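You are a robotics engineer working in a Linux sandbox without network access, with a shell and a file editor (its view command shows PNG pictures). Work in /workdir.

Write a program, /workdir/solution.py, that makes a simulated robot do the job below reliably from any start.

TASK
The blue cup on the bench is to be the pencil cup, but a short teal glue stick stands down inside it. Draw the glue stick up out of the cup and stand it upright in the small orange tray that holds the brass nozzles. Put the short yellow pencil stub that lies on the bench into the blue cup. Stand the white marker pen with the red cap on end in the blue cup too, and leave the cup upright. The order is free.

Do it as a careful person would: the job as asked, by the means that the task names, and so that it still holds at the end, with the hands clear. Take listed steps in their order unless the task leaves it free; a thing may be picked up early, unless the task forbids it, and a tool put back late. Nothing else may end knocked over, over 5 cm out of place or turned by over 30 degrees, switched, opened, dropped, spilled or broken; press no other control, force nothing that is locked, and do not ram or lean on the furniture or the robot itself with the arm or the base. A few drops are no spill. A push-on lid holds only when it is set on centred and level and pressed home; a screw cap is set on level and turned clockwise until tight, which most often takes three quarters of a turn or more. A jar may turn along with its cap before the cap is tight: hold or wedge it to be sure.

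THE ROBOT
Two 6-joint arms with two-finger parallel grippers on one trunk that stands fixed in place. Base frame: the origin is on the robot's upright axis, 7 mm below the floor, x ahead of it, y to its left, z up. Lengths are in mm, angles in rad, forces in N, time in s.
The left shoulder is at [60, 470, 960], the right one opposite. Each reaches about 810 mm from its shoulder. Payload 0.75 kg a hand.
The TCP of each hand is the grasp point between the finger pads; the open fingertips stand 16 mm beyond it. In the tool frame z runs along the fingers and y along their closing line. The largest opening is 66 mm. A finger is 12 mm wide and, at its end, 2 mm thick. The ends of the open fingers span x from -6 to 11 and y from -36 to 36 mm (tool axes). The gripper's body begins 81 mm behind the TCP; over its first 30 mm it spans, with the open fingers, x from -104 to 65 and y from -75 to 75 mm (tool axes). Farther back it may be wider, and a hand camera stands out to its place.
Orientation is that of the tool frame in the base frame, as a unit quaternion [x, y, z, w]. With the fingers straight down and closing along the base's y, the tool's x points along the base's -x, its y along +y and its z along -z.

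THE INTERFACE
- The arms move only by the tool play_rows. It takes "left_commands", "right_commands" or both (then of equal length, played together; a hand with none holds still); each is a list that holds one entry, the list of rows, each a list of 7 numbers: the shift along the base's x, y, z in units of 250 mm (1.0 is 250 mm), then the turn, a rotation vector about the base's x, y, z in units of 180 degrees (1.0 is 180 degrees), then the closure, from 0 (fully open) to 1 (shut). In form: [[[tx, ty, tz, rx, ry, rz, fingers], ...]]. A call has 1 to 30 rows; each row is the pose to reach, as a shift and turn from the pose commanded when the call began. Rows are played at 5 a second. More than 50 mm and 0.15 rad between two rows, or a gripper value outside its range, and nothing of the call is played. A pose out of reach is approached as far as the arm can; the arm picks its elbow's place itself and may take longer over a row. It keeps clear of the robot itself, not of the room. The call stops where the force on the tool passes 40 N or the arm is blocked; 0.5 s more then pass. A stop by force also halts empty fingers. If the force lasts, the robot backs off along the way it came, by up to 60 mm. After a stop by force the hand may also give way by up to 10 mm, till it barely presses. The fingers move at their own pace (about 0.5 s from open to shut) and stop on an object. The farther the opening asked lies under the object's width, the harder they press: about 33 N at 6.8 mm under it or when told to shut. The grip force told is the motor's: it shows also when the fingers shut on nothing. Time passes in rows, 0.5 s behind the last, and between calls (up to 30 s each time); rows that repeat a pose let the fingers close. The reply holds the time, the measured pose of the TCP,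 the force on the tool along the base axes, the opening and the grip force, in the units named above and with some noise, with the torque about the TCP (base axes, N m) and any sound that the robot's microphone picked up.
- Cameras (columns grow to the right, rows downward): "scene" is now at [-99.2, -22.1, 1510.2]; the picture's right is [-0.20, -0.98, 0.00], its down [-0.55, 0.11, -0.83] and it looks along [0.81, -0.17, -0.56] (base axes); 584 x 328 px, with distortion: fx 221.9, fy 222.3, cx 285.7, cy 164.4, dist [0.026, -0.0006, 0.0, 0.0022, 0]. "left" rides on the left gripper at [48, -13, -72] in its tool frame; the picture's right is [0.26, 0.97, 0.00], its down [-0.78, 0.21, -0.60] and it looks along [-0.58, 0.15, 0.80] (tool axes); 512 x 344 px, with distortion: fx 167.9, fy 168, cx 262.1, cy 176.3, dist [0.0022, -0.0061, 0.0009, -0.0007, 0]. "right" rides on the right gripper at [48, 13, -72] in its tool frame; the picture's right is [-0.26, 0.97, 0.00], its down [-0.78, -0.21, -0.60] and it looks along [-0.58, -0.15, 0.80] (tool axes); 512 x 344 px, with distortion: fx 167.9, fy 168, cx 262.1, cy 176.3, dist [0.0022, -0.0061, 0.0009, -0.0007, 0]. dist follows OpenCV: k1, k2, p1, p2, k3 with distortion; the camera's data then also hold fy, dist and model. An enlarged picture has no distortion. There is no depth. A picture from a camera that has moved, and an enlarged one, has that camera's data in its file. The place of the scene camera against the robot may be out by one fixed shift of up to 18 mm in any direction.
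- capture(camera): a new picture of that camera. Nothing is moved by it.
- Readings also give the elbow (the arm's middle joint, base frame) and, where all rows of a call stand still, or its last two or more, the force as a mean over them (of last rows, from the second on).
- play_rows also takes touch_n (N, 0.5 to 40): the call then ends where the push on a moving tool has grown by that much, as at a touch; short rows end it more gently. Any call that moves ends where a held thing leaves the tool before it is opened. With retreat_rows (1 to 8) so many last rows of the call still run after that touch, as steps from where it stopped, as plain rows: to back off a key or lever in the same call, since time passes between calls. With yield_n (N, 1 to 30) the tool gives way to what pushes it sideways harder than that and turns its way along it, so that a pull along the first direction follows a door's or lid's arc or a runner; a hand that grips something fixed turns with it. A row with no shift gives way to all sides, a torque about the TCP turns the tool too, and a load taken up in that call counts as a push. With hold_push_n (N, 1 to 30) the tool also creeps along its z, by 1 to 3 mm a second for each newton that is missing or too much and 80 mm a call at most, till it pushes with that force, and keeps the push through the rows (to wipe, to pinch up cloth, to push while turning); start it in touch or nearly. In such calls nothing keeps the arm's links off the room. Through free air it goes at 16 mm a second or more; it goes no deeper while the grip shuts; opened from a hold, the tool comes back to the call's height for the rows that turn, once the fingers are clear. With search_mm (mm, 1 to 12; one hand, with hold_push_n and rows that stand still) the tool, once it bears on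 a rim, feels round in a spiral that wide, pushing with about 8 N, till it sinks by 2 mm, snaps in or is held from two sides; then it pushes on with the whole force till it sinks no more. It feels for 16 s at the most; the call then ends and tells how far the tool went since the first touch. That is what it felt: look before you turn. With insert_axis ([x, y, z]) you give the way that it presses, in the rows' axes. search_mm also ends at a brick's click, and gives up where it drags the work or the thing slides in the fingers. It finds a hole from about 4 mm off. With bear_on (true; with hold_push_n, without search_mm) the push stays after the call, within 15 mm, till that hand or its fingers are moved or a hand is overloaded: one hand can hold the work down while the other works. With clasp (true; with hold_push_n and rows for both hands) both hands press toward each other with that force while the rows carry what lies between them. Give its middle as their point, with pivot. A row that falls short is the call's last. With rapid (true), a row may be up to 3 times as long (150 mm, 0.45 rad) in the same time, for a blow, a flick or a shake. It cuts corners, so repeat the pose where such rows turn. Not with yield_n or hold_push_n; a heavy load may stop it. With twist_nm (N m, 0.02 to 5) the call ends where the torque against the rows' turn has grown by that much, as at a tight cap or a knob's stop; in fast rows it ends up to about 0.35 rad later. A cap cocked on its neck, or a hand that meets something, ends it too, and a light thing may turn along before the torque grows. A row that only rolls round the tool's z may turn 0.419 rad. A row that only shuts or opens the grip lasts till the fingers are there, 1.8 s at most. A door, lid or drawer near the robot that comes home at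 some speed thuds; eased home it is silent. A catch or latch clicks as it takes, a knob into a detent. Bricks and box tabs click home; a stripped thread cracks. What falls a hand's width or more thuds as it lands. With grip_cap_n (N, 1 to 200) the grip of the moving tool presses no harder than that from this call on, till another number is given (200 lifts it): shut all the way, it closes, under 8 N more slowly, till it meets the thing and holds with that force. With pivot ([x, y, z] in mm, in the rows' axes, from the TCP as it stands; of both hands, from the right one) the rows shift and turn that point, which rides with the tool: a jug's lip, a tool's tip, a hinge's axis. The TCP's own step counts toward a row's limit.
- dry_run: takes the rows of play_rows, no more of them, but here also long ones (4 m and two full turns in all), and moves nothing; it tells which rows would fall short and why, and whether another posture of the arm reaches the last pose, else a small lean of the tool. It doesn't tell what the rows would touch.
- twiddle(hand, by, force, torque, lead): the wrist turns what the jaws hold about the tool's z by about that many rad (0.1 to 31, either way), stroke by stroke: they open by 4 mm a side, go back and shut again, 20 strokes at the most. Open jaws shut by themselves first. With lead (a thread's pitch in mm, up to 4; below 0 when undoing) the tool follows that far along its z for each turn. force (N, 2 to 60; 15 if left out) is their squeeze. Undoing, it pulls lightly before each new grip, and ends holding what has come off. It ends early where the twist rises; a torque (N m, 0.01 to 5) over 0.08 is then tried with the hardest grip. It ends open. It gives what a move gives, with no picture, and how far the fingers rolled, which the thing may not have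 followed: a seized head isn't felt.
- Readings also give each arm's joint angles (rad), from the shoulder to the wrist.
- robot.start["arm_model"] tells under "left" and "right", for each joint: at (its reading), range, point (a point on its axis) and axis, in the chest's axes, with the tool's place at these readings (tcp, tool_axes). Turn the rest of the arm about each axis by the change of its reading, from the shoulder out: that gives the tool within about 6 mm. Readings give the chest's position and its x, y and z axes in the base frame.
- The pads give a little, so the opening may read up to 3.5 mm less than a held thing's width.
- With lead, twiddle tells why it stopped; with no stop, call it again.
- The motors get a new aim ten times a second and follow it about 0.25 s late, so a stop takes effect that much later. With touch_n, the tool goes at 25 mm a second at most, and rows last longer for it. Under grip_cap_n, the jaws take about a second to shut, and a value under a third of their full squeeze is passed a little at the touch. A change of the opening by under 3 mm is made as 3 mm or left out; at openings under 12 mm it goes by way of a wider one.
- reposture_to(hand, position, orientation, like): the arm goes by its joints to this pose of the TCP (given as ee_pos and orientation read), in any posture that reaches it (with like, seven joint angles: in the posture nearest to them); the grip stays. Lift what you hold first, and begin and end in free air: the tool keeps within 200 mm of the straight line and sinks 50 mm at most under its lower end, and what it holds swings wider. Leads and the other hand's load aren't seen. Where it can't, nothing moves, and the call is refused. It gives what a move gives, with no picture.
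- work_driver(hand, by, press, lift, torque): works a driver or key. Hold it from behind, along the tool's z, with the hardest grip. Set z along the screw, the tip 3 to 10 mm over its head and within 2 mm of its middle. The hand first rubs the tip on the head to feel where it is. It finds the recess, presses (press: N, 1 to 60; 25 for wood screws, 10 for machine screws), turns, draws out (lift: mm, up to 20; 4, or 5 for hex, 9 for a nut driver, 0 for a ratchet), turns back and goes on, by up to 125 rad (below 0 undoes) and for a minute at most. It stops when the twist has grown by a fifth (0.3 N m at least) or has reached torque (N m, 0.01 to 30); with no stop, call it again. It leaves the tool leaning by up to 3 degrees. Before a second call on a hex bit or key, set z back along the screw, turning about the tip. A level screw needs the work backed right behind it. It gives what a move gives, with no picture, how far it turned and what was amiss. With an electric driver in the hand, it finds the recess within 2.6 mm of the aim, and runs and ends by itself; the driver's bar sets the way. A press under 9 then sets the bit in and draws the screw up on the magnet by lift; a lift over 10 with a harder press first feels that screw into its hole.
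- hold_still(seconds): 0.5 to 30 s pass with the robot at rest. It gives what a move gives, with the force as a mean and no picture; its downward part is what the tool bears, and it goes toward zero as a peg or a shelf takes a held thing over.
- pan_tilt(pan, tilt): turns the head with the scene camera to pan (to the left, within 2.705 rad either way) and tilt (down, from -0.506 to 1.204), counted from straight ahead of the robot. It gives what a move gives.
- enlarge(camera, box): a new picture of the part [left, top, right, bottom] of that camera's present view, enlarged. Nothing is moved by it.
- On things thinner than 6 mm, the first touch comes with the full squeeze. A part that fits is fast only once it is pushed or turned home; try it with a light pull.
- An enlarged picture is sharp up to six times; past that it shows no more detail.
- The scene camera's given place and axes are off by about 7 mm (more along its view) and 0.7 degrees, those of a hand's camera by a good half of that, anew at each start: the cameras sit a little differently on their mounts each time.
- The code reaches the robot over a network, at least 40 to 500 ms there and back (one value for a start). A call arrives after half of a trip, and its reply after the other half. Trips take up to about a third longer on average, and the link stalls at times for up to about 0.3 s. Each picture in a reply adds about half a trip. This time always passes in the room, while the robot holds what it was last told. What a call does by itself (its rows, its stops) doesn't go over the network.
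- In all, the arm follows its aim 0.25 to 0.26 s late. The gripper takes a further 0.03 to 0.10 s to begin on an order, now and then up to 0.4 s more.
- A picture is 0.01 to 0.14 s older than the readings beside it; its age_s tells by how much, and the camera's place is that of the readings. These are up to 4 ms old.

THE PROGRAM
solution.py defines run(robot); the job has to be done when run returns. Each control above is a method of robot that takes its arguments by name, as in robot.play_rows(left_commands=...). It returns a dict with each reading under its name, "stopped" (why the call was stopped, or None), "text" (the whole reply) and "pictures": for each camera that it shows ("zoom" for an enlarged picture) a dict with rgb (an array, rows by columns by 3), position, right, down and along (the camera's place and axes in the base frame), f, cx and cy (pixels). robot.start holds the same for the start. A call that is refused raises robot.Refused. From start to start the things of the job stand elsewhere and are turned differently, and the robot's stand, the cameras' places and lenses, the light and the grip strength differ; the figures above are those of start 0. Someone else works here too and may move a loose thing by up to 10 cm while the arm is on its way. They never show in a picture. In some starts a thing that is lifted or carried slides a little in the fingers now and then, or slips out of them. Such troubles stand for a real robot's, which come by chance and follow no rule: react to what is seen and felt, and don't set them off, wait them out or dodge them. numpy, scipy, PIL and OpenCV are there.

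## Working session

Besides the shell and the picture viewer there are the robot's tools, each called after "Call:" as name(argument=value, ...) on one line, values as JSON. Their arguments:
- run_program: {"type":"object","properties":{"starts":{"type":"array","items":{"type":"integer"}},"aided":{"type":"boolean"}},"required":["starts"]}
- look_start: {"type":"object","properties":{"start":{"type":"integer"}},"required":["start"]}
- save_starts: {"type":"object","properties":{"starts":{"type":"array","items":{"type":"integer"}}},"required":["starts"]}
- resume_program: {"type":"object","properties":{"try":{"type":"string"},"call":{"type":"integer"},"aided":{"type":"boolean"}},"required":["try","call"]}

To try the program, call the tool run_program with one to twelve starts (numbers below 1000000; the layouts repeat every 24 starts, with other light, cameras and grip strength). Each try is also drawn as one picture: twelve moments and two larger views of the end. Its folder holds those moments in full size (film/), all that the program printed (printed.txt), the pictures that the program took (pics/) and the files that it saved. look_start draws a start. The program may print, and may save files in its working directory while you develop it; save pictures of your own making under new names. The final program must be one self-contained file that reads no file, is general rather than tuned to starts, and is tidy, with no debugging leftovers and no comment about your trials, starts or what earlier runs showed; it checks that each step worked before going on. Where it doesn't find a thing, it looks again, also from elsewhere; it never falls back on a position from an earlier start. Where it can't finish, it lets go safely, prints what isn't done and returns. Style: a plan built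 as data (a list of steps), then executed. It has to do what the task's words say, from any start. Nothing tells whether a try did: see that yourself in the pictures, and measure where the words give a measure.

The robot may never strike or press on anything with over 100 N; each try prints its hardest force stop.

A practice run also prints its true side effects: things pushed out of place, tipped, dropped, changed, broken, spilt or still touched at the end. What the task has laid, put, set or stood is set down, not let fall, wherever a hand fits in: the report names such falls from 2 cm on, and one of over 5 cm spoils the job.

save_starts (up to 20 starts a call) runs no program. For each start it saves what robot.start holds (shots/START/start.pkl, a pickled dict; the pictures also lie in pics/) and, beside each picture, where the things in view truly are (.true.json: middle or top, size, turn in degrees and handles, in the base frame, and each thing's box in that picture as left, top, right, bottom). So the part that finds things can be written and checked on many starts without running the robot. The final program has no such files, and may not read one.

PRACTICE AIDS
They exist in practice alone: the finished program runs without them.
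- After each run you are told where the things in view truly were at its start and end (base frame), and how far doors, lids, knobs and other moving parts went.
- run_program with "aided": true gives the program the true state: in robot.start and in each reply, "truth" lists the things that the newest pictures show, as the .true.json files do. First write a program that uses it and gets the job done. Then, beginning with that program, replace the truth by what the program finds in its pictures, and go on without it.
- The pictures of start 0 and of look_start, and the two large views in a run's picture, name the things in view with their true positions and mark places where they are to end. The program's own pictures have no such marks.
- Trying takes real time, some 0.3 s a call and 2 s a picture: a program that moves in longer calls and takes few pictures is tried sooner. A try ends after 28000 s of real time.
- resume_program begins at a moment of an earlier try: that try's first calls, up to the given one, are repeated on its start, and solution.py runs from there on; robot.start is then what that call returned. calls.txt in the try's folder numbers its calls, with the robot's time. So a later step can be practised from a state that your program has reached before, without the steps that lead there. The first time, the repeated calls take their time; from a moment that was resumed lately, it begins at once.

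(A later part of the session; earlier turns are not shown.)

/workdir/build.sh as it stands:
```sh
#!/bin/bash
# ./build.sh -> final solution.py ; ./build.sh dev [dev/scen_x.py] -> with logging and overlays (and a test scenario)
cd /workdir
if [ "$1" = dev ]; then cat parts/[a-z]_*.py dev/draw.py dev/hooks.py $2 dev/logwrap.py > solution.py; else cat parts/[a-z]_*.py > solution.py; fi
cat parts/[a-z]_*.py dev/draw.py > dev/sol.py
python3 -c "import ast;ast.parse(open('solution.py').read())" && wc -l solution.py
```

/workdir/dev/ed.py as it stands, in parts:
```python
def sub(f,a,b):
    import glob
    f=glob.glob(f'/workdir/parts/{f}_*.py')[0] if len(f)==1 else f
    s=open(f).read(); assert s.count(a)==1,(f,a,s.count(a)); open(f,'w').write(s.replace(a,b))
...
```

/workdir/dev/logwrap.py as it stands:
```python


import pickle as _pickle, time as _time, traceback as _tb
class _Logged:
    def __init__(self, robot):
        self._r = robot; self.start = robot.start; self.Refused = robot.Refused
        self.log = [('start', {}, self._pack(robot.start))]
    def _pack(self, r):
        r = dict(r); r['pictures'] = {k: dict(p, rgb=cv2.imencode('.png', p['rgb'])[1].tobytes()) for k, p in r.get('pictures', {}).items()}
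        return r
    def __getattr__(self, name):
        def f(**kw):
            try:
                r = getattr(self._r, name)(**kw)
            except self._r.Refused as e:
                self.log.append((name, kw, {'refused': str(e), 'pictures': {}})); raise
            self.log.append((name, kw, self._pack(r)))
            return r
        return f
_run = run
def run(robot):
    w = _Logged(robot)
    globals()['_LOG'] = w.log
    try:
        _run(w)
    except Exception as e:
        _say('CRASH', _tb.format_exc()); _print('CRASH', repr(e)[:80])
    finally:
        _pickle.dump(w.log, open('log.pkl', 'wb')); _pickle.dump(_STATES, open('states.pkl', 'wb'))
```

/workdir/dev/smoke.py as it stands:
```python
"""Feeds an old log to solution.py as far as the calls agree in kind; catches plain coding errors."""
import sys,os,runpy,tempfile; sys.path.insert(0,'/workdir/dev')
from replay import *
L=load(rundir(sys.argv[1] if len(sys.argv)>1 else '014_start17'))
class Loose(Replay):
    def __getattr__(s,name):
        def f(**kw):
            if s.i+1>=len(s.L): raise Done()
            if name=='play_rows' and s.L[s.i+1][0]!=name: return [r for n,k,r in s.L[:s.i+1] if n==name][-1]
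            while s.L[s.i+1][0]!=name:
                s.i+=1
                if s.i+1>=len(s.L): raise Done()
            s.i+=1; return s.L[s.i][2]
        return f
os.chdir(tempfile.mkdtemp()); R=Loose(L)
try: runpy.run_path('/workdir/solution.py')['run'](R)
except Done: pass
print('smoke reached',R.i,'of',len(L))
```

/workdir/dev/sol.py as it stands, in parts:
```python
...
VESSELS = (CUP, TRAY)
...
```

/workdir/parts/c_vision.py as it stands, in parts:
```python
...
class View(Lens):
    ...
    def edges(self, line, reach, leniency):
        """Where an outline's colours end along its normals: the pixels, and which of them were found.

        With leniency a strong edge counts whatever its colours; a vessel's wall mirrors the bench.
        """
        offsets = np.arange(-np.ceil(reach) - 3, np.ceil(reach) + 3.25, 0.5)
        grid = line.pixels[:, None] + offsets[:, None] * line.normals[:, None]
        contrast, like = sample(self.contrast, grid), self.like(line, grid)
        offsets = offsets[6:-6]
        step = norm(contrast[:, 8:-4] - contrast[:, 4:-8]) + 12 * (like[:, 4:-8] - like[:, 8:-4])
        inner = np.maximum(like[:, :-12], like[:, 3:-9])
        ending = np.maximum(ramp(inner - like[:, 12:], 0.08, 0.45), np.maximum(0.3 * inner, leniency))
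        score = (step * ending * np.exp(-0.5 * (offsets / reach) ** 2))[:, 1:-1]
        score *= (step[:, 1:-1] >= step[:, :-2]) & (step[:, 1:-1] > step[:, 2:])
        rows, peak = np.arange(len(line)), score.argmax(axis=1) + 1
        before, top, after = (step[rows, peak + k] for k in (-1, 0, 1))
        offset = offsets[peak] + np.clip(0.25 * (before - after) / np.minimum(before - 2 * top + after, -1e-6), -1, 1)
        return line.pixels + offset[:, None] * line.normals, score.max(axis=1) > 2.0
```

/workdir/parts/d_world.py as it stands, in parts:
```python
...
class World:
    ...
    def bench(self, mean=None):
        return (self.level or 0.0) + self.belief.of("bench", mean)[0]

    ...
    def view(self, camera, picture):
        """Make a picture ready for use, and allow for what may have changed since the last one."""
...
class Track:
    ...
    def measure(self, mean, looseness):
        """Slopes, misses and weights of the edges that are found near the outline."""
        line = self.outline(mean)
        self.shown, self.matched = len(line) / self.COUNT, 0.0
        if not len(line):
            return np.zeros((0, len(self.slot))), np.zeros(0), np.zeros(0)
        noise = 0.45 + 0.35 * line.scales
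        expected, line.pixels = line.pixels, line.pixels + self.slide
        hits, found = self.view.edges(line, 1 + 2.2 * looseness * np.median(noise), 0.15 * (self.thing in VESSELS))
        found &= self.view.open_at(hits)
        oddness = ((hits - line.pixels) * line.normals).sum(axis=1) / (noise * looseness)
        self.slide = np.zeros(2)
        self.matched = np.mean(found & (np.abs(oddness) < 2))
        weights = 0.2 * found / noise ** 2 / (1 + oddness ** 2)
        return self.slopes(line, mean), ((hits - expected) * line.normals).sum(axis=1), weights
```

```bash
cd /workdir && cat parts/e_arm.py parts/f_eyes.py
```

```text
# -------------------------------------------------------------------------------------------------------- arms

class Dropped(Trouble):
    """The held thing has left the fingers."""


class Arm:
    """Drives one arm. The commands lead the soft joints by their sag and their friction."""
    FRICTION = np.array([2.6, 10.5, 5.3, 2.2, 2.8, 4.0]) / 1000
    SOFTNESS = np.array([1, 1, 0.52, 0.55, 0.55, 1.75]) / 1000
    MOST_TRIM = np.array([15, 18, 18, 20, 20, 25]) / 1000
    CLOSE_ENOUGH = np.array([1.0, 1.2, 2.0, 4.0, 4.0, 8.0]) / 1000
    LEAST_BEND = np.array([-np.pi, -np.pi, 0.42, -np.pi, 0.2, -np.pi])    # so that elbow and wrist can't flip over

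    def __init__(self, robot, world, side):
        self.robot, self.world, self.side, self.chain = robot, world, side, world.chains[side]
        self.command = self.chain.forward(self.joints - self.sag(self.joints))
        self.closure = 1 - min(self.opening / FULL_OPENING, 1)
        self.limits = np.maximum(self.chain.range[:, 0] + 0.06, self.LEAST_BEND), self.chain.range[:, 1] - 0.06
        self.heading = np.zeros(6)    # the way each joint last went
        self.trim = np.zeros(6)       # what the model of sag and friction has lately missed

    @property
    def joints(self):
        return self.world.joints[self.side]

    @property
    def opening(self):
        return self.world.openings[self.side]

    @property
    def tool(self):
        return self.world.tool(self.side)

    @property
    def load(self):
        return self.world.held_by(self.side)

    def sag(self, joints):
        q = joints + 1e-4 * np.eye(7, 6)
        tool = self.chain.forward(q)
        energy = (15.5 * np.cos(q[:, 1] + self.chain.crook) + 8.4 * np.cos(q[:, 1] + q[:, 2])
                  + 13.0 * tool[:, 2, 2] - 2.1 * tool[:, 2, 0])
        return (energy[6] - energy[:6]) * 1e4 * self.SOFTNESS

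    def lead(self, joints):
        sag = self.sag(joints)
        return self.trim - sag + 0.92 * self.heading * (self.FRICTION + 0.36 * np.abs(sag))

    def play(self, poses):
        """Send commanded poses as rows. False if the robot stopped on the way."""
        queue = []
        for start, end in zip([self.command, *poses], poses):
            step = max(norm(end[:3, 3] - start[:3, 3]) / 48, norm(rotvec_of(end[:3, :3] @ start[:3, :3].T)) / 0.145)
            queue += list(between(start, end, np.linspace(0, 1, int(step) + 2)[1:]))
        while queue:
            batch, queue = queue[:20], queue[20:]
            rows = [np.r_[(pose[:3, 3] - self.command[:3, 3]) / 250,
                          rotvec_of(pose[:3, :3] @ self.command[:3, :3].T) / np.pi, self.closure].tolist()
                    for pose in batch]
            reply = self.robot.play_rows(**{self.side + "_commands": [rows]})
            self.world.read(reply)
            self.command = batch[-1]
            if reply["stopped"]:
                self.resume()
                return False
        return True

    def resume(self):
        """A stop leaves the commanded pose where the arm was; the arm has sagged from there since."""
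        self.command = self.chain.forward(self.joints - 0.72 * self.sag(self.joints))

    def check_load(self):
        thing = self.load
        if thing is not None and self.opening < thing.half_x:
            self.world.forget(thing)
            raise Dropped(f"the {thing.name} slipped out of the fingers")

    def allows(self, joints):
        return ((joints > self.limits[0]) & (joints < self.limits[1])).all(axis=-1)

    def reach(self, poses):
        """Joint readings for true poses. Where the joints' limits are in the way, the tool tilts about its place."""
        path = np.unwrap(self.world.joints_for(self.side, poses), axis=0)
        for index in np.flatnonzero(~self.allows(path)):
            tilts, pose = disc(0.7, 0.015), poses[index]
            options = self.world.joints_for(self.side, frame(turn(tilts) @ pose[:3, :3], pose[:3, 3]))
            usable = self.allows(options) & (norm(options - path[index]) < 2)
            if not usable.any():
                raise Trouble(f"the way is out of the {self.side} arm's reach")
            path[index] = options[usable][np.argmin(norm(tilts[usable]))]
        return path

    def follow(self, path, learn=True):
        """Take the joints along a path of readings. The friction alone can stop a call, so it is taken up again."""
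        path = np.clip(path, *self.limits)
        for _ in range(4):
            commands, last = [], self.joints
            for joints in path:
                moving = np.abs(joints - last) > self.CLOSE_ENOUGH
                self.heading = np.where(moving, np.sign(joints - last), self.heading)
                if not commands:
                    commands.append(last + self.lead(last))
                last = np.where(moving, joints, last)
                commands.append(last + self.lead(last))
            arrived = self.play(self.chain.forward(np.array(commands + commands[-1:])))
            self.check_load()
            if arrived:
                if learn:
                    self.trim = np.clip(self.trim + 0.7 * (last - self.joints), -self.MOST_TRIM, self.MOST_TRIM)
                return
            path = path[min(np.argmin(norm(path - self.joints)) + 1, len(path) - 1):]
        raise Trouble(f"the {self.side} arm is held up")

    def line(self, *poses, pace=12.0, learn=True):
        """Move the tool straight through true poses, by about pace a row."""
        way = [self.tool]
        for start, end in zip([self.tool, *poses], poses):
            length = norm(end[:3, 3] - start[:3, 3]) + 150 * norm(rotvec_of(end[:3, :3] @ start[:3, :3].T))
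            way += list(between(start, end, np.linspace(0, 1, int(length / pace) + 2)[1:]))
        self.follow(self.reach(np.array(way))[1:], learn)

    def settle(self, pose, within=1.3):
        """Go to a true pose and correct until the tool is there. Its height may be three times as far out."""
        for _ in range(5):
            self.line(pose)
            miss = norm((self.tool - pose)[:3, 3] / [1, 1, 3])
            if miss < within:
                break
        if miss > 4 or norm(rotvec_of((inv(pose) @ self.tool)[:3, :3])) > 0.08:
            raise Trouble(f"the {self.side} hand doesn't get to its place")

    def touch_down(self, pose):
        """Lower the tool through a pose until something bears it, then take the push off."""
        for depth in (3, 6, 9, 12):
            self.line(raised(pose, -depth), pace=3, learn=False)
            if self.tool[2, 3] > pose[2, 3] - depth + 3.5:
                break
        self.line(raised(self.tool, -1), learn=False)

    def grip(self, opening):
        self.closure = float(np.clip(1 - opening / FULL_OPENING, 0, 1))
        if not self.play([self.command] * 3):
            self.play([self.command] * 3)

    def body(self, opening=None):
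        """Points on the hand, in the tool frame."""
        return np.concatenate(hand_parts(self.side, self.opening if opening is None else opening))

    def gap_to_press(self, joints):
        """How far the forearm and the hand are from the press, for many joint readings."""
        if self.world.press is None:
            return np.full(len(joints), 1e3)
        hand = apply(self.chain.forward(joints), np.outer([0, -100, -self.chain.hand], UP))
        fore = hand[:, 2:] + np.array([[0.25], [0.5]]) * (self.chain.elbow(joints)[:, None] - hand[:, 2:])
        spans = norm((np.concatenate([hand, fore], axis=1) - self.world.press)[..., :2])
        return (spans - [30, 80, 45, 30, 30]).min(axis=1) - PRESS_RADIUS

    def swing(self, goal):
        """A path of the joints to a goal. The waist turns early or late where that gives the press more room."""
        shares = np.linspace(0, 1, 25)[:, None]
        paths = [self.joints + (goal - self.joints) * np.c_[waist, np.tile(shares, 5)]
                 for waist in (shares, shares ** 3, 1 - (1 - shares) ** 3)]
        return min(paths, key=lambda path: shortfall(self.gap_to_press(path), 50, 1).sum())

    def travel(self, goal):
        """Go to joint readings on an arc that keeps the hand and its load clear of the things and the bench."""
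        world, load, points = self.world, self.load, self.body()
        if load is not None:
            points = np.concatenate([points, apply(inv(self.tool) @ world.pose(load), load.hull[::3])])
        lifts = np.arange(0, 0.62, 0.03)
        path = self.swing(goal)
        tools = world.tool(self.side, (path[:, None] - np.outer(lifts, np.eye(6)[1])).reshape(-1, 6))
        swept = apply(tools, points).reshape(len(path), len(lifts), -1, 3)
        room = np.minimum(world.distance(swept, [load]), swept[..., 2] - world.bench() - 20).min(axis=-1)
        gone = np.r_[0, np.cumsum(norm(np.diff(swept[:, 0], axis=0)).max(axis=-1))]
        wanted = np.minimum(30, np.minimum(room[0, 0] + 0.3 * gone, room[-1, 0] + 0.3 * (gone[-1] - gone)) - 0.1)
        lift = lifts[np.argmax(room >= np.minimum(wanted, room.max(axis=1))[:, None], axis=1)]
        path[:, 1] -= np.minimum(np.maximum.accumulate(lift), np.maximum.accumulate(lift[::-1])[::-1])
        poses = self.chain.forward(path)
        turns = norm(rotvec_of(poses[1:, :3, :3] @ np.swapaxes(poses[:-1, :3, :3], 1, 2)))
        rows = np.r_[0, np.cumsum(np.maximum(norm(np.diff(poses[:, :3, 3], axis=0)) / 22, turns / 0.11) + 1e-6)]
        speed = np.minimum(1, 0.35 * (1 + np.arange(int(rows[-1]) + 3)))
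        marks = np.cumsum(np.minimum(speed, speed[::-1]))
        self.follow(np.array([np.interp(marks * rows[-1] / marks[-1], rows, joint) for joint in path.T]).T)

    def travel_to(self, pose):
        self.travel(self.reach(pose[None])[0])

    def withdraw(self):
        """Get the hand out from among the things."""
        if self.tool[2, 3] < self.world.bench() + 170:
            back = backed(self.tool, 30 if self.load is None else 0)
            self.line(back, raised(back, 60 if self.load is None else 85))

    def park(self, bearing=0.1):
        """Fold the arm in front of its shoulder, out of the head's view of the work."""
        goal = np.array([bearing, -0.49, 1.8, 0.0, 1.75, 0.0])
        if np.abs(goal - self.joints).max() > 0.08:
            self.withdraw()
            self.travel(goal)


# ----------------------------------------------------------------------------------------------------- finding

def poses_in(vessel, rod):
    """Ways in which a rod may rest in a vessel, in the vessel's frame: upright, or tipped against the wall."""
    feet, leans = disc(60, 5) + vessel.floor * UP, np.arange(0, 1.5, 0.04)
    feet = shift(feet[vessel.room(feet) > rod.half_x])
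    yield feet, STANDING
    for roll, half in ((0, rod.half_x), (np.pi / 2, rod.half_y))[:2 - rod.round]:
        tips = frame(turn_y(leans) @ turn_z(roll), np.outer(np.sin(leans), half * UP))
        tipped = (feet[::2, None] @ spins(20)).reshape(-1, 1, 4, 4) @ tips
        touching = vessel.distance(rod.spine(tipped @ shift([half, 0, 0] @ turn_z(roll)), 40)).min(axis=-1) < 0.5
        yield tipped[np.arange(len(tipped)), (touching | (leans == leans[-1])).argmax(axis=1)], LEANING


class Eyes:
    """Takes the pictures and finds the things in them."""

    def __init__(self, robot, world):
        self.robot, self.world = robot, world
        self.lenses = {camera: Lens(picture) for camera, picture in robot.start["pictures"].items()}

    def wide(self, camera):
        picture = self.robot.capture(camera=camera)["pictures"][camera]
        self.lenses[camera] = Lens(picture)
        return self.world.view(camera, picture)

    def close(self, camera, points):
        """A picture that is enlarged round some points."""
        lens = self.lenses[camera]
        shares = np.clip(lens.project(apply(inv(self.world.eye(camera, lens)), points)) / lens.size, 0, 1)
        width = min(np.ptp(shares, axis=0).max() + (0.1 if camera == "scene" else 0.3), 0.95)
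        corner = np.clip((shares.min(axis=0) + shares.max(axis=0) - width) / 2, 0, 1 - width)
        box = (np.array([corner, corner + width]) * lens.size).astype(int).ravel().tolist()
        return self.world.view(camera, self.robot.enlarge(camera=camera, box=box)["pictures"]["zoom"])

    def close_on(self, camera, *things):
        points = [apply(self.world.pose(thing), thing.hull) for thing in things]
        if camera in SIDES:
            points.append(apply(self.world.tool(camera), TIP[None]))
        return self.close(camera, np.concatenate(points))

    def support(self, view, thing, pose, reach=0.0):
        """How much of a thing's outline a picture bears out near a pose, and the slide in pixels for that."""
        line = self.world.outline(view, thing, pose, 40)
        if len(line) < 5:
            return 0.0, np.zeros(2)
        slide, score = view.best_slide(thing, line, reach * np.median(line.scales))
        return (score - 0.15) * len(line) / 40, slide

    def on_bench(self, view, thing, levels):
        """The best (score, pose) for each patch of the thing's colour, best first."""
        eye = self.world.eye(view.camera, view)
        (start, _), (end, colour) = ((0, None), *thing.bands)[-2:]
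        mask = (view.maps[colour] > 0.6) & (view.robot == 0)
        _, _, stats, centres = cv2.connectedComponentsWithStats(mask.astype(np.uint8))

        def resting(pixel, level, posture):
            middle = apply(posture, (start + end) / 2 * UP[None])[0]
            ray = eye[:3, :3] @ view.ray(pixel)
            depth = (level + middle[2] - eye[2, 3]) / min(ray[2], -1e-3)
            return shift(eye[:3, 3] + depth * ray - middle) @ posture, depth

        found = []
        for area, centre in zip(stats[1:, cv2.CC_STAT_AREA], centres[1:]):
            trials = []
            for level, posture in product(levels, thing.postures()) if area > 5 else ():
                pose, depth = resting(centre, level, posture)
                size = area * (depth / view.focal[0]) ** 2 / (2 * thing.half_y * max(end - start, 2 * thing.half_x))
                if 0.12 < size < 3 and self.world.within_reach(pose[:3, 3]):
                    score, slide = self.support(view, thing, pose, reach=16)
                    trials.append((score, resting(centre + slide, level, posture)[0]))
            found += sorted(trials, key=lambda trial: -trial[0])[:1]
        return sorted(found, key=lambda trial: -trial[0])

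    def best_of(self, views, thing, poses):
        """The pose that the pictures bear out best. In a close call it is the more central one."""
        middles = thing.spine(poses, 3)[:, 1]
        scores = [sum(self.support(view, thing, pose)[0] for view in views) for pose in poses]
        return poses[np.argmax(scores - 0.002 * norm(middles - middles.mean(axis=0)))]

    def adopt(self, views, thing, pose, spread=RESTING, source=None, side=None, pivot=None):
        """Believe a thing to be near a pose if one of the pictures bears that out well and none speaks against it."""
        world, before = self.world, self.world.snapshot()
        source = source or partial(world.eye, views[0].camera, views[0])
        world.forget(thing)
        world.put(thing, pose, spread, source, side, thing.length / 2 if pivot is None else pivot)
        proven = refuted = False
        for view in views:
            fit = world.fit(view, [thing])
            refuted |= fit.refutes(thing) or fit.strain > 25
            if fit.confirms(thing):
                proven |= world.berths[thing].parent == "bench" or fit.matched[thing] > 0.72
                world.accept(fit)
        if refuted or not proven:
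            world.restore(before)
        return proven and not refuted

    def gauge_mount(self, side, shots):
        """Find how a hand's camera sits on its mount from the dark fingertips in some (picture, opening) pairs."""
        to_camera, scores = inv(self.world.mounts[side]), 0
        slides = np.array(list(product(*[np.arange(-7, 7.1, 0.5)] * 2, np.arange(-16, 16.1, 1))))
        for (picture, opening), sign in product(shots, (-1, 1)):
            view = View(side, picture)
            shade = np.sqrt(cv2.GaussianBlur(view.rgb.mean(axis=2, dtype=np.float32), (0, 0), 0.7))
            line = view.outline(to_camera, Thing("finger", finger_wedge(sign, opening), ((16, "black"),)), 120)
            line = line.only(line.points[:, 2] > -12)
            pixels = view.project(apply(to_camera, line.points)[:, None] - slides)
            inner, outer = (sample(shade, pixels + way * line.normals[:, None]) for way in (-1, 1))
            scores = scores + np.sqrt(np.maximum(outer - inner, 0)).mean(axis=0)
        self.world.belief.mean[self.world.belief.slots[side, "mount"][:3]] = slides[np.argmax(scores)]

    def spot_press(self):
        """The widest green patch on the bench is the foot of the press."""
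        world, view = self.world, self.wide("scene")
        eye = world.eye("scene", view)
        known = view.cover([apply(inv(eye) @ world.pose(thing), thing.hull) for thing in world.berths], 2)
        widths = cv2.distanceTransform(((view.maps["green"] > 0.5) & (known == 0)).astype(np.uint8), cv2.DIST_L2, 5)
        if widths.max() > 4:
            ray = eye[:3, :3] @ view.ray(np.median(np.argwhere(widths > 0.85 * widths.max()), axis=0)[::-1])
            world.press = eye[:3, 3] + ray * (world.bench() + 10 - eye[2, 3]) / ray[2]

    def clearings(self, around):
        """Points on the bench round a place, and how far the bare wood reaches round each."""
        view, cells, points = self.wide("scene"), around + disc(420, 5), around + disc(300, 15)
        pixels = view.project(apply(inv(self.world.eye("scene", view)), cells))
        bare = view.open_at(pixels) & (sample(view.maps["wood"], pixels[:, None])[:, 0] > 0.5)
        return points, KDTree(cells[~bare]).query(points)[0]

    def gauge_bench(self):
        """Find the cup with the head's camera; its size in the picture tells the height of the bench."""
        world = self.world
        levels = world.chains["left"].shoulder[2] + np.arange(-330, 90, 30)
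        for _, rough in self.on_bench(self.wide("scene"), CUP, levels)[:4]:
            view = self.close("scene", apply(rough, CUP.hull))
            for score, pose in self.on_bench(view, CUP, np.arange(levels[0], levels[-1], 10))[:1]:
                world.level = pose[2, 3]
                if score > 0.35 and self.adopt([view], CUP, pose):
                    return True
                world.level = None
        return False

    def seek_on_bench(self, camera, thing):
        world, levels = self.world, [self.world.bench()]
        known = [world.pose(other)[:3, 3] for other, berth in world.berths.items() if berth.parent == "bench"]
        for around in known[:1] * (camera == "scene") + [None]:
            survey = self.wide(camera) if around is None else self.close(camera, around + disc(330, 110))
            for score, rough in self.on_bench(survey, thing, levels)[:3]:
                if score > 0.25:
                    view = self.close(camera, apply(rough, thing.hull))
                    if any(score > 0.42 and self.adopt([view], thing, pose)
                           for score, pose in self.on_bench(view, thing, levels)[:1]):
                        return True
        return False

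    def seek_in(self, views, rod, vessel):
        place = partial(self.world.pose, vessel)
        return any(self.adopt(views, rod, self.best_of(views, rod, place() @ poses), spread, place)
                   for poses, spread in poses_in(vessel, rod))

    def seek_in_vessels(self, camera, rod):
        for vessel in VESSELS:
            if vessel in self.world.berths:
                view = self.close(camera, apply(self.world.pose(vessel), lathe([(50, 0), (50, rod.length)], 8)))
                if self.world.observe(view).confirms(vessel) and self.seek_in([view], rod, vessel):
                    return True
        return False

    def seek(self, camera, thing):
        """Look for a thing where it should be, then on the bench and in the vessels."""
        world, searches = self.world, [self.seek_on_bench] + [self.seek_in_vessels] * (thing not in VESSELS)
        if world.level is None:
            return self.gauge_bench() and self.seek(camera, thing)
        if thing in world.berths:
            view = self.close_on(camera, thing)
            if world.observe(view).confirms(thing):
                if thing is TRAY:
                    self.note_nozzles(view)
                return True
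            if world.vessel_of(thing):
                searches.reverse()
        world.forget(thing)
        return any(search(camera, thing) for search in searches)

    def seek_in_hand(self, views, rod, side):
        """Find a held rod that has slid or turned between the fingers."""
        tool = self.world.tool(side)
        slips = [twist(np.array([x, 0, z, 0, angle, 0])) for x, z, angle in
                 product(np.arange(-15, 16, 5), np.arange(-15, 16, 5), np.arange(-0.7, 0.71, 0.1))]
        pose = self.best_of(views, rod, tool @ slips @ inv(tool) @ self.world.pose(rod))
        return self.adopt(views, rod, pose, GRIPPED, partial(self.world.tool, side), side, (inv(pose) @ tool)[2, 3])

    def note_nozzles(self, view):
        """Mark where brass shows on the tray's floor."""
        world, cells = self.world, disc(60, 1.5) + (TRAY.floor + 5) * UP
        cells = cells[TRAY.room(cells) > 3]
        points = apply(world.pose(TRAY), cells)
        eye = world.eye(view.camera, view)
        rays = unit(cells - apply(inv(world.pose(TRAY)), eye[None, :3, 3]))
        seen = world.in_sight(view, points) & (TRAY.room(cells - 5 * rays / rays[:, 2:]) > 3)
        if seen.sum() > 400:
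            brass = sample(view.maps["brass"], view.project(apply(inv(eye), points[seen]))[:, None])[:, 0]
            world.berths[TRAY].add_clutter(cells[seen][brass > np.median(brass) + 0.33])

    def watch(self, side, *things, arrived=False):
        """Look with the head and with a hand. Trouble if one of the things is not where it was.

        What the head can't vouch for after a journey may have been shifted meanwhile.
        """
        world, views = self.world, [self.close_on("scene", *things)]
        overview = world.observe(views[0])
        if arrived:
            target = world.vessel_of(things[0]) or things[0]
            if not overview.confirms(target):
                world.belief.loosen(target.name, RESTING)
        views.insert(0, self.wide(side) if arrived else self.close_on(side, *things))
        fit = world.observe(views[0])
        for thing in things:
            if fit.confirms(thing) or not fit.refutes(thing) and (overview.confirms(thing) or not (
                    arrived or fit.shows(thing) or overview.refutes(thing))):
                continue
            vessel = world.vessel_of(thing)
            if not (thing is world.held_by(side) and self.seek_in_hand(views, thing, side)
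                    or vessel and fit.confirms(vessel) and self.seek_in(views, thing, vessel)):
                raise Trouble(f"the {thing.name} is not where it was")
        if TRAY in things:
            self.note_nozzles(views[0])
        return views
```

```bash
cd /workdir && cat parts/g_grasp.py parts/h_job.py
```

```text
# ---------------------------------------------------------------------------------------------------- grasping

RELEASE_PLAY = 8.0    # how much wider than a rod the fingers open to let it go
WORST_COST = 70.0     # of a grasp or a release that is still tried


def standing(world, rod, vessel, leans=(0.0,)):
    """Rings of poses on the roomiest spot of a vessel's floor, in the vessel's frame, and their costs."""
    feet = disc(60, 1.0) + vessel.floor * UP
    feet = feet[vessel.room(feet) > rod.half_y]
    others = [rod] + [thing for thing in world.berths if thing not in world.contents(vessel)]
    contents = world.distance(rod.spine(world.pose(vessel) @ shift(feet), 24), others).min(axis=1)
    clutter = norm(feet[:, None, :2] - world.berths[vessel].clutter[:, :2]).min(axis=1, initial=1e3) - 2
    room = np.min([vessel.room(feet), contents, clutter], axis=0)
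    ring = shift(feet[np.argmax(room - 0.03 * norm(feet))]) @ spins(36)
    return [(40 * abs(lean), ring @ frame(turn_y(lean), rod.half_x * abs(lean) * UP)) for lean in leans]


def leaning(world, rod, vessel):
    """Rings of poses with the head just short of a cup's wall, which leave room for the marker, and their costs."""
    rings = []
    for (lean, cost), gap in product(((0.3, 0), (0.42, 1), (0.18, 5), (0.06, 10)), (0, 4, 8)):
        head = np.array([rod.length * np.sin(lean), 0, vessel.floor + rod.length * np.cos(lean)])
        foot = [vessel.room(head) - rod.half_x - 5, 0, vessel.floor + rod.half_x * np.sin(lean) + gap]
        rings.append((cost + gap, spins(36) @ frame(turn_y(lean), foot)))
    return rings


def lying(world, rod, vessel, points, room):
    """Rings of poses on the handiest open patch of the bench for each arm, in a vessel's frame, and their costs.

    A rod is easiest to take up again with its foot away from the shoulder.
    """
    postures = spins(32) @ frame(turn_y(np.pi / 2), [-rod.length / 2, 0, rod.half_x])
    cramped = (shortfall(room - rod.length / 2, 35, 7)
               + shortfall(world.distance(points, [rod]) - rod.length / 2, 80, 20))
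    rings = []
    for chain in world.chains.values():
        costs = cramped + ((norm(points - chain.shoulder) - 440) / 60) ** 2
        point = points[costs.argmin()]
        unhandy = 1 - postures[:, :3, 2] @ unit(chain.shoulder - point)
        rings.append((costs.min() + 12 * unhandy, inv(world.pose(vessel)) @ shift(point) @ postures))
    return rings


def awkwardness(arm, tools):
    """A cost of tool poses for a stretched elbow, a straight wrist, joints near their stops and the press."""
    q = arm.world.joints_for(arm.side, tools)
    margins = np.minimum(q - arm.chain.range[:, 0], arm.chain.range[:, 1] - q)
    return (shortfall(q[:, 2], 1.05, 0.2) + shortfall(q[:, 2], 0.6, 0.02) + shortfall(q[:, 4], 0.65, 0.12)
            + shortfall(margins, 0.3, 0.05).sum(axis=1) + 0.25 * q[:, 3] ** 2 + 0.05 * q[:, 5] ** 2
            + shortfall(arm.gap_to_press(q), 45, 8))


def eased(arm, tool, pivot, freedom):
    """A tool pose, tilted about a point by up to freedom where that is easier for the arm."""
    tilts = disc(1, 0.125)
    tools = shift(pivot) @ frame(turn(freedom * tilts)) @ shift(-pivot) @ tool
    return tools[np.argmin(awkwardness(arm, tools) + 4 * norm(tilts))]


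def lookout(arm, tool, thing):
    """An easy pose near a tool pose from which the hand's camera has a thing in view."""
    world = arm.world
    sways, tilts = (np.array(part) for part in zip(*product(disc(1, 1 / 3), repeat=2)))
    tools = frame(turn(0.45 * tilts) @ tool[:3, :3], tool[:3, 3] + 75 * sways)
    middle = apply(inv(tools @ world.mounts[arm.side]), thing.spine(world.pose(thing), 3)[1:2])[:, 0]
    off_centre = shortfall(unit(middle)[:, 2], np.cos(0.6), 0.03)
    return tools[np.argmin(awkwardness(arm, tools) + off_centre + 2 * norm(sways) + 3 * norm(tilts))]


def crowding(arm, tools, opening, rod):
    """A cost of tool poses at which the hand comes near the bench or a thing other than the rod."""
    world, points = arm.world, arm.body(opening)
    swept, back = apply(tools, points), TIP[2] - points[:, 2]
    near_things = shortfall(world.distance(swept, [rod]) / np.interp(back, [0, 50, 100], [5, 7, 22]), 1, 0.16)
    near_bench = shortfall(swept[:, back > 45, 2] - world.bench(), 27, 4)
    return near_things.max(axis=1) + near_bench.max(axis=1)


def best_release(arm, rod, hold, vessel, rings):
    """The cost and the pose of the best spot for a rod's end, given the tool's pose in that end's frame."""
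    best = np.inf, None
    for base, spots in rings:
        if np.min(base) < best[0]:
            tools = arm.world.pose(vessel) @ spots @ hold
            costs = base + (awkwardness(arm, tools) + awkwardness(arm, raised(tools, 30))) / 2
            few = np.argsort(costs)[:9]
            gaps = arm.world.distance(rod.spine(arm.world.pose(vessel) @ spots[few], 12), [rod, vessel]).min(axis=1)
            costs = (costs[few] + crowding(arm, tools[few], 2 * rod.half_y + RELEASE_PLAY, rod)
                     + shortfall(gaps, rod.half_y, 0.7))
            best = min(best, (costs.min(), spots[few[costs.argmin()]]), key=lambda release: release[0])
    return best


@dataclass
class Grasp:
    cost: float
    arm: Arm = None
    hold: np.ndarray = None    # the tool's pose in the rod's frame
    opening: float = 0.0

    def crowding(self, rod):
        tool = self.arm.world.pose(rod) @ self.hold
        return crowding(self.arm, np.array([backed(tool, by) for by in (0, 20, 40, 60)]), self.opening, rod).max()


def ways_to_upend(rod):
    """Ways (cost, end, grip, slant) to take a rod so that one of its ends can go down into a vessel."""
    slants = np.radians(np.arange(10, 76, 5))
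    return [(cost + shortfall(grip, rod.grips[0], 11) + shortfall(slant, 0.7, 0.2), end, grip, slant)
            for (end, cost), grip, slant in product(zip(rod.ends(), rod.end_costs), rod.grips, slants)]


def ways_to_shift(rod):
    """Ways (cost, end, grip, slant) to take a rod anywhere along its length."""
    return [(4 * abs(slant), frame(), grip, slant)
            for grip, slant in product(np.linspace(10, rod.length - 10, 7), np.linspace(-1.2, 1.2, 17))]


def holds(rod, on_ground, grip, slant):
    """Tool poses all round a rod, in the frame of one of its ends, with their costs.

    The fingers point at that end by the angle slant, and take the rod by grip short of its other end. On a lying
    rod their tips come down to the bench. The hand's camera is best on the side to which they point.
    """
    if on_ground:
        shares = np.linspace(-1.4, 1.4, 15) if rod.round else np.linspace(-1, 1, 11)
        angles, costs = shares * (0.55 if rod.round else 0.2), 6 * shares ** 2 + 6 * shares ** 4
        depths = (rod.half_x - rod.half_y * np.abs(np.sin(angles))) / np.cos(angles) - 5 * abs(np.sin(slant))
    else:
        angles = np.linspace(0, 2 * np.pi, 24 if rod.round else 2, endpoint=False)
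        depths, costs = np.full(len(angles), 7.0), np.zeros(len(angles))
    tips = np.outer(depths, [1, 0, 0]) + (rod.length - grip) * UP
    for flip in (0, np.pi):
        poses = frame(turn_z(angles)) @ frame(turn_y(np.pi / 2 + slant) @ turn_z(flip), tips) @ shift(-TIP)
        yield poses, costs + 6 * (slant * np.cos(flip) < 0)


def best_grasp(arms, rod, ways, vessel, rings):
    """The grasp that is easiest both to take where the rod is and to let go of on one of the spots, or None."""
    pose, best = arms[0].world.pose(rod), Grasp(WORST_COST)
    lift = 25 if lies(pose) else 70
    for (base, end, grip, slant), arm in product(sorted(ways, key=lambda way: way[0]), arms):
        for poses, costs in holds(rod, lies(pose), grip, slant) if base < best.cost else ():
            tools = pose @ end @ poses
            costs += base + (awkwardness(arm, tools) + awkwardness(arm, raised(tools, lift))) / 2
            for index, (play, tightness) in product(np.argsort(costs)[:3], ((22, 0), (12, 2.5))):
                grasp = Grasp(costs[index] + tightness, arm, end @ poses[index], 2 * rod.half_y + play)
                if grasp.cost < best.cost:
                    grasp.cost += grasp.crowding(rod)
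                if grasp.cost < best.cost:
                    grasp.cost += best_release(arm, rod, poses[index], vessel, rings)[0]
                if grasp.cost < best.cost:
                    best = grasp
    return best if best.arm else None


# --------------------------------------------------------------------------------------------------------- job

@dataclass(frozen=True)
class Step:
    """Bring a rod into a vessel."""
    aim: str
    rod: Rod
    vessel: Thing
    spots: Callable    # where it may be let go
    lean: float        # how far it may lean in the end

    @property
    def sticks_out(self):
        return self.rod.length > self.vessel.length


PLAN = [
    Step("stand the glue stick in the tray", GLUE, TRAY, standing, lean=0.1),
    Step("put the pencil stub into the cup", PENCIL, CUP, leaning, lean=np.pi / 2),
    Step("stand the marker pen in the cup", MARKER, CUP, partial(standing, leans=(0, -0.12, 0.12, -0.25, 0.25)), lean=0.7),
]


class Job:
    ATTEMPTS = 8

    def __init__(self, robot):
        self.robot, self.world = robot, World(robot.start)
        self.eyes = Eyes(robot, self.world)
        self.arms = [Arm(robot, self.world, side) for side in SIDES]
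        self.taken_from = None    # the pose of the rod that was grasped last
        self.done = set()

    def park(self, bearing=0.1, but=None):
        for arm in self.arms:
            if arm is not but:
                arm.park(bearing)

    def turn_head(self, pan, tilt):
        self.robot.pan_tilt(pan=float(pan), tilt=float(tilt))
        self.world.belief.loosen("scene", 0.5 * np.array(SCENE_ERROR))
        self.eyes.wide("scene")

    def peer_into(self, vessel):
        """Bring a free hand's camera over a vessel. Returns its arm."""
        world = self.world
        leans = spins(24)[:, None] @ frame(turn_y(np.pi - np.array([0.3, 0.55, 0.8])))
        tools = (shift(world.pose(vessel)[:3, 3] + 175 * UP) @ leans[:, :, None] @ spins(18)).reshape(-1, 4, 4)
        choices = []
        for arm in self.arms:
            aside = norm((tools @ world.mounts[arm.side] - tools)[:, :2, 3])
            costs = awkwardness(arm, tools) + (aside / 25) ** 2 + 1e3 * (arm.load is not None)
            choices.append((costs.min(), arm, tools[costs.argmin()]))
        _, arm, tool = min(choices, key=lambda choice: choice[0])
        self.park(but=arm)
        arm.grip(FULL_OPENING)
        arm.travel_to(tool)
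        return arm

    def vantages(self):
        """Set up one way of looking after another, and yield the camera for it."""
        self.park()
        yield "scene"
        for vessel in VESSELS:
            if vessel in self.world.berths:
                arm = self.peer_into(vessel)
                self.world.observe(self.eyes.wide(arm.side))
                yield arm.side
        self.park(bearing=0.8)
        yield "scene"
        self.park()
        for pan in (0.7, -0.7, 0.0):
            self.turn_head(pan, 0.8)
            yield "scene"

    def find(self, thing):
        if not any(self.eyes.seek(camera, thing) for camera in self.vantages()):
            raise Missing(f"the {thing.name} is nowhere to be seen")

    def survey(self, rods):
        """Learn how the hands' cameras sit, and find the press and the things."""
        start = self.robot.start
        self.park()
        for arm in self.arms:
            shots = [(start["pictures"][arm.side], start[arm.side + "_grip_width"])]
            for opening in (FULL_OPENING, 48, 30):
                arm.grip(opening)
                shots.append((self.robot.capture(camera=arm.side)["pictures"][arm.side], arm.opening))
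            self.eyes.gauge_mount(arm.side, shots)
        self.find(CUP)
        self.eyes.spot_press()
        for thing in (TRAY, *rods):
            with suppress(Missing):
                self.find(thing)

    def holds_good(self, step):
        lean = tilt_of(self.world.pose(step.rod))
        if len(step.rod.ends()) > 1:
            lean = min(lean, np.pi - lean)
        return self.world.vessel_of(step.rod) is step.vessel and lean <= step.lean

    def pick(self, rod, grasp):
        """Take a rod up, and look again and again on the way to it."""
        world, arm = self.world, grasp.arm
        source, berth = world.vessel_of(rod), world.berths[rod]

        def goal(back=0):
            tool = backed(world.pose(rod) @ grasp.hold, back)
            return eased(arm, tool, tool[:3, 3], max(back - 5, 0) / 150)

        def check(arrived=False):
            self.eyes.watch(arm.side, rod, arrived=arrived)
            if world.berths[rod] is not berth or grasp.crowding(rod) + awkwardness(arm, goal()[None]) > grasp.cost + 15:
                raise Trouble(f"the {rod.name} needs another grasp")

        self.park(but=arm)
        arm.grip(grasp.opening)
        far = goal(70)
        arm.travel_to(lookout(arm, raised(far, max(world.bench() + 120 - far[2, 3], 0)), rod))
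        check(arrived=True)
        arm.travel_to(goal(60))
        check()
        arm.line(goal(25))
        check()
        arm.settle(goal(15), within=2)
        if lies(world.pose(rod)):
            roll = abs(arm.tool[2, 1])
            arm.grip(2 * rod.half_y + 12)
            arm.settle(goal(5 + 12 * roll))
            arm.touch_down(goal())
            for play in (6, 2)[:int(roll / 0.25)]:    # the lower finger of a rolled hand meets the bench early
                arm.grip(2 * rod.half_y + play)
                arm.touch_down(goal())
        else:
            arm.settle(goal())
        arm.grip(0)
        if not 2 * rod.half_y - 4 < arm.opening < 2 * rod.half_y + 5:
            raise Trouble(f"the fingers didn't close on the {rod.name}")
        world.grasped(rod, arm.side)
        self.taken_from = world.pose(rod)
        height = 25 + (source.length if source else 0)
        arm.line(eased(arm, raised(arm.tool, height), world.pose(rod)[:3, 3] + height * UP, height / 500), pace=8)

    def place(self, step, arm):
        """Set the held rod down in the step's vessel, let go and draw back."""
        world, rod, vessel = self.world, step.rod, step.vessel
        end = max(rod.ends(), key=lambda end: norm((inv(arm.tool) @ world.pose(rod) @ end)[:3, 3]))

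        def hold():
            return inv(world.pose(rod) @ end) @ arm.tool

        def goal(height):
            foot = raised(world.pose(vessel) @ spot, height)
            return eased(arm, foot @ hold(), foot[:3, 3], max(height - 15, 0) / 350)

        def choose_spot():
            cost, best = best_release(arm, rod, hold(), vessel, step.spots(world, rod, vessel))
            if cost > WORST_COST + 20:
                self.put_back()
                raise Trouble(f"the hand can't bring the {rod.name} into the {vessel.name}")
            return best

        spot, rim = choose_spot(), vessel.length - vessel.floor
        self.park(but=arm)
        arm.travel_to(lookout(arm, goal(95), vessel))
        views = self.eyes.watch(arm.side, vessel, rod, arrived=True)
        for earlier in self.done:
            if earlier.vessel is vessel and earlier.rod not in world.berths:
                self.eyes.seek_in(views, earlier.rod, vessel)
        spot = choose_spot()
        arm.travel_to(goal(rim + 15))
        self.eyes.watch(arm.side, vessel, rod)
        arm.settle(goal(rim + 8), within=2.5)
        arm.line(goal(12), pace=7)
        self.eyes.watch(arm.side, *((vessel, rod) if step.sticks_out else (vessel,)))
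        if norm((goal(12) - arm.tool)[:2, 3]) > 8:
            raise Trouble(f"the {rod.name} is off its spot")
        arm.settle(goal(6))
        arm.touch_down(goal(0))
        if arm.tool[2, 3] > goal(7)[2, 3]:
            world.berths[vessel].add_clutter(spot[None, :3, 3])
            raise Trouble(f"the {rod.name} doesn't reach the floor of the {vessel.name}")
        self.let_go(arm, pivot=end[2, 3], roomy=step.sticks_out)

    def let_go(self, arm, pivot=0.0, roomy=False):
        """Ease the fingers off the held rod, wider where there is room, and take the hand away."""
        world, rod = self.world, arm.load
        world.put(rod, world.pose(rod), LEANING, partial(world.tool, arm.side), pivot=pivot)
        for play in (RELEASE_PLAY, 3 * RELEASE_PLAY)[:1 + roomy]:
            arm.grip(2 * rod.half_y + play)
        arm.line(backed(arm.tool, 25), pace=5)
        arm.park()

    def set_down(self, arm, pose):
        rod = arm.load
        tool = pose @ inv(self.world.pose(rod)) @ arm.tool
        arm.travel_to(eased(arm, raised(tool, 85), pose[:3, 3] + 85 * UP, 0.2))
        arm.line(raised(tool, 5), pace=7)
        arm.touch_down(tool)
        self.let_go(arm)
        self.world.forget(rod)

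    def put_back(self):
        """Set a rod that is still in a hand down where it was taken."""
        for arm in self.arms:
            if arm.load is not None:
                self.set_down(arm, self.taken_from)

    def lay_in_the_open(self, rod, vessel):
        """Move a rod that can't go straight from where it is into its vessel to an open patch of the bench."""
        world = self.world
        self.park()
        rings = lying(world, rod, vessel, *self.eyes.clearings(world.pose(vessel)[:3, 3]))
        grasp = best_grasp(self.arms, rod, ways_to_shift(rod), vessel, rings)
        if grasp is None:
            raise Trouble(f"no hand gets at the {rod.name}")
        self.pick(rod, grasp)
        _, spot = best_release(grasp.arm, rod, inv(world.pose(rod)) @ grasp.arm.tool, vessel, rings)
        self.set_down(grasp.arm, world.pose(vessel) @ spot)

    def recover(self):
        self.world.doubt()
        for arm in self.arms:
            if arm.load is None and arm.closure > 0.9:
                arm.grip(arm.opening + RELEASE_PLAY)
            arm.withdraw()

    def attempt(self, step):
        """Look whether a step holds and, if it doesn't, have one go at it. True only if it was seen to hold."""
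        rod, vessel = step.rod, step.vessel
        self.find(vessel)
        if all(arm.load is not rod for arm in self.arms):
            self.find(rod)
            if self.holds_good(step):
                self.done.add(step)
                return True
            grasp = best_grasp(self.arms, rod, ways_to_upend(rod), vessel, step.spots(self.world, rod, vessel))
            if grasp is None:
                self.lay_in_the_open(rod, vessel)
                return False
            self.pick(rod, grasp)
        self.place(step, next(arm for arm in self.arms if arm.load is rod))
        return False

    def carry_out(self, step):
        """Work at a step until it is seen to hold. Returns what is amiss, or None."""
        for _ in range(self.ATTEMPTS):
            try:
                if self.attempt(step):
                    return None
                amiss = Trouble("it wasn't seen to hold")
            except (Trouble, self.robot.Refused) as trouble:
                amiss = trouble
                print(f"{step.aim}: {trouble}")
                with suppress(Trouble, self.robot.Refused):
                    self.recover()
            if isinstance(amiss, Missing):
                break
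        with suppress(Trouble, self.robot.Refused):
            self.put_back()
        return amiss

    def execute(self, plan):
        """Do the steps, then see again to those whose rod stands out of its vessel and so may have been upset."""
        with suppress(Trouble, self.robot.Refused):
            self.survey([step.rod for step in plan])
        amiss = {step: self.carry_out(step) for step in plan}
        for step in plan:
            if amiss[step] is None and step.sticks_out:
                amiss[step] = self.carry_out(step)
        with suppress(Trouble, self.robot.Refused):
            self.park()
        for step in plan:
            print(f"{step.aim}: " + ("done" if amiss[step] is None else f"NOT done, {amiss[step]}"))


def run(robot):
    Job(robot).execute(PLAN)
```

```bash
cd /workdir && cat dev/ed.py && python3 - <<'E'
import sys; sys.path.insert(0,'dev')
from ed import *
sub('d_world','''        hits, found = self.view.edges(line, 1 + 2.2 * looseness * np.median(noise), 0.15 * (self.thing in VESSELS))
''','''        leniency = 0.15 if self.world.berths[self.thing].parent == "bench" else 0.0
        hits, found = self.view.edges(line, 1 + 2.2 * looseness * np.median(noise), leniency)
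''')
sub('c_vision',"With leniency a strong edge counts whatever its colours; a vessel's wall mirrors the bench.","With leniency a strong edge counts whatever its colours; a glossy side mirrors the bench.")
sub('f_eyes',"score > 0.42 and","score > 0.5 and")
E
./build.sh dev && (time python3 dev/gluetest.py | tail -30)
```

```text
def sub(f,a,b):
    import glob
    f=glob.glob(f'/workdir/parts/{f}_*.py')[0] if len(f)==1 else f
    s=open(f).read(); assert s.count(a)==1,(f,a,s.count(a)); open(f,'w').write(s.replace(a,b))
def span(f,a,b,new):
    import glob
    f=glob.glob(f'/workdir/parts/{f}_*.py')[0] if len(f)==1 else f
    s=open(f).read(); assert s.count(a)==1,(f,a,s.count(a)); i=s.index(a); j=s.index(b,i+1) if b else len(s); open(f,'w').write(s[:i]+new+s[j:])
1753 solution.py
scene 1/89 1/94 1/91 1/91 0/89 1/88 1/78 0/94 0/86 1/83 1/86 1/97 1/91 1/86 0/83 1/80
hand  0/89 3/91 1/89 6/79 1/84 0/89 4/88 2/100 1/93 2/68 1/86 1/71 0/97 0/91 0/94 1/88
first 0/89 1/86 0/89 1/77 1/83 0/94 1/89 0/86 1/86 0/92 1/75 0/92 1/81 0/94 1/94 1/89 1/86 1/91 1/86 0/92 0/86 0/83 1/83 0/86Traceback (most recent call last):
  File "<stdin>", line 3, in <module>
  File "/workdir/dev/ed.py", line 4, in sub
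    s=open(f).read(); assert s.count(a)==1,(f,a,s.count(a)); open(f,'w').write(s.replace(a,b))
      ~~~~^^^
FileNotFoundError: [Errno 2] No such file or directory: 'd_world'

real	0m9.035s
user	0m9.113s
sys	0m0.168s
```

```bash
cd /workdir && python3 - <<'E'
import sys; sys.path.insert(0,'dev')
from ed import *
sub('d','''        hits, found = self.view.edges(line, 1 + 2.2 * looseness * np.median(noise), 0.15 * (self.thing in VESSELS))
''','''        leniency = 0.15 if self.world.berths[self.thing].parent == "bench" else 0.0
        hits, found = self.view.edges(line, 1 + 2.2 * looseness * np.median(noise), leniency)
''')
sub('c',"With leniency a strong edge counts whatever its colours; a vessel's wall mirrors the bench.","With leniency a strong edge counts whatever its colours; a glossy side mirrors the bench.")
sub('f',"score > 0.42 and","score > 0.5 and")
E
./build.sh dev && (time python3 dev/gluetest.py | tail -30); echo; python3 dev/smoke.py 016_start50 | tail -3; (time python3 dev/findtest.py | tail -30)
```

```text
1754 solution.py
scene 1/89 1/94 1/91 1/91 0/89 1/88 1/78 0/94 0/86 1/83 1/86 1/97 1/91 1/86 0/83 1/80
hand  1/91 3/91 1/92 6/79 1/84 0/89 4/88 2/100 1/93 2/65 1/91 FAIL 0/97 0/91 0/94 1/84
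first 0/89 1/86 0/89 1/77 1/83 0/94 1/89 0/86 1/86 0/92 1/75 0/92 1/81 0/94 1/94 1/89 1/86 1/91 1/86 0/92 0/86 0/83 1/83 0/86

97 pen: the left hand doesn't get to its place
CRASH KeyError('left')
smoke reached 117 of 158
26 dz   7 press [-21.  -5.] glue [-0.  0.] t0 0.89
27 dz  36 press [-25.   4.] glue [-1. -0.] t0 0.77
28 dz  19 press [-12.  -4.] glue [-1.  0.] t0 0.83
29 dz  24 press [-19.   6.] glue [0. 0.] t0 0.94
30 dz   8 press [-15.  -3.] glue [ 1. -0.] t0 0.89
31 dz  -7 press [-14.  -8.] glue [ 0. -0.] t0 0.86
32 dz  12 press [-17.  -2.] glue [-1. -0.] t0 0.86
33 dz  -5 press [-17.  -8.] glue [ 0. -0.] t0 0.92
34 dz  19 press [-29.  -3.] glue [-0. -0.] t0 0.75
35 dz  -5 press [-14.  -5.] glue [-0. -0.] t0 0.92
36 dz  -1 press [-10.  -7.] glue [1. 0.] t0 0.81
37 dz   7 press [-31.  -9.] glue [-0.  0.] t0 0.94
38 dz   0 press [-12.  -1.] glue [-1. -0.] t0 0.94
39 dz  11 press [ -8. -11.] glue [-1. -0.] t0 0.89
40 dz   7 press [-13.   4.] glue [-0. -0.] t0 0.86
41 dz   5 press [-12.  -6.] glue [-0.  0.] t0 0.91
42 dz  21 press [-22.  -2.] glue [-1. -0.] t0 0.86
43 dz   7 press [-23.  -0.] glue [-0. -0.] t0 0.92
44 dz   2 press [ -9. -12.] glue [-0.  0.] t0 0.86
45 dz   9 press [-14.  -5.] glue [-0. -0.] t0 0.83
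46 dz  16 press [-19.  -4.] glue [-1. -0.] t0 0.83
47 dz   8 press [-12.  -7.] glue [1. 0.] t0 0.86
('tray', 2) true [(0.74, 47), (0.76, 44)] false [(0.49, 29), (0.41, 37)]
('tray', 4) true [(0.82, 47), (0.83, 44)] false [(0.18, 30), (0.17, 43)]
('marker pen', 2) true [(0.57, 36), (0.57, 26)] false [(0.22, 24), (0.22, 44)]
('marker pen', 5) true [(0.57, 26), (0.72, 43)] false [(0.49, 24), (0.3, 28)]
('pencil stub', 2) true [(0.51, 34), (0.56, 33)] false [(0.33, 41), (0.31, 35)]
('pencil stub', 6) true [(0.61, 37), (0.67, 26)] false [(0.0, 24), (0.0, 25)]
('glue stick', 2) true [(0.0, 34), (0.0, 44)] false [(0.36, 37), (0.36, 29)]
('glue stick', 3) true [(0.0, 34), (0.0, 39)] false [(0.35, 24), (0.34, 28)]
real	0m9.949s
user	0m10.070s
sys	0m0.143s

real	0m28.834s
user	0m28.807s
sys	0m0.433s
```

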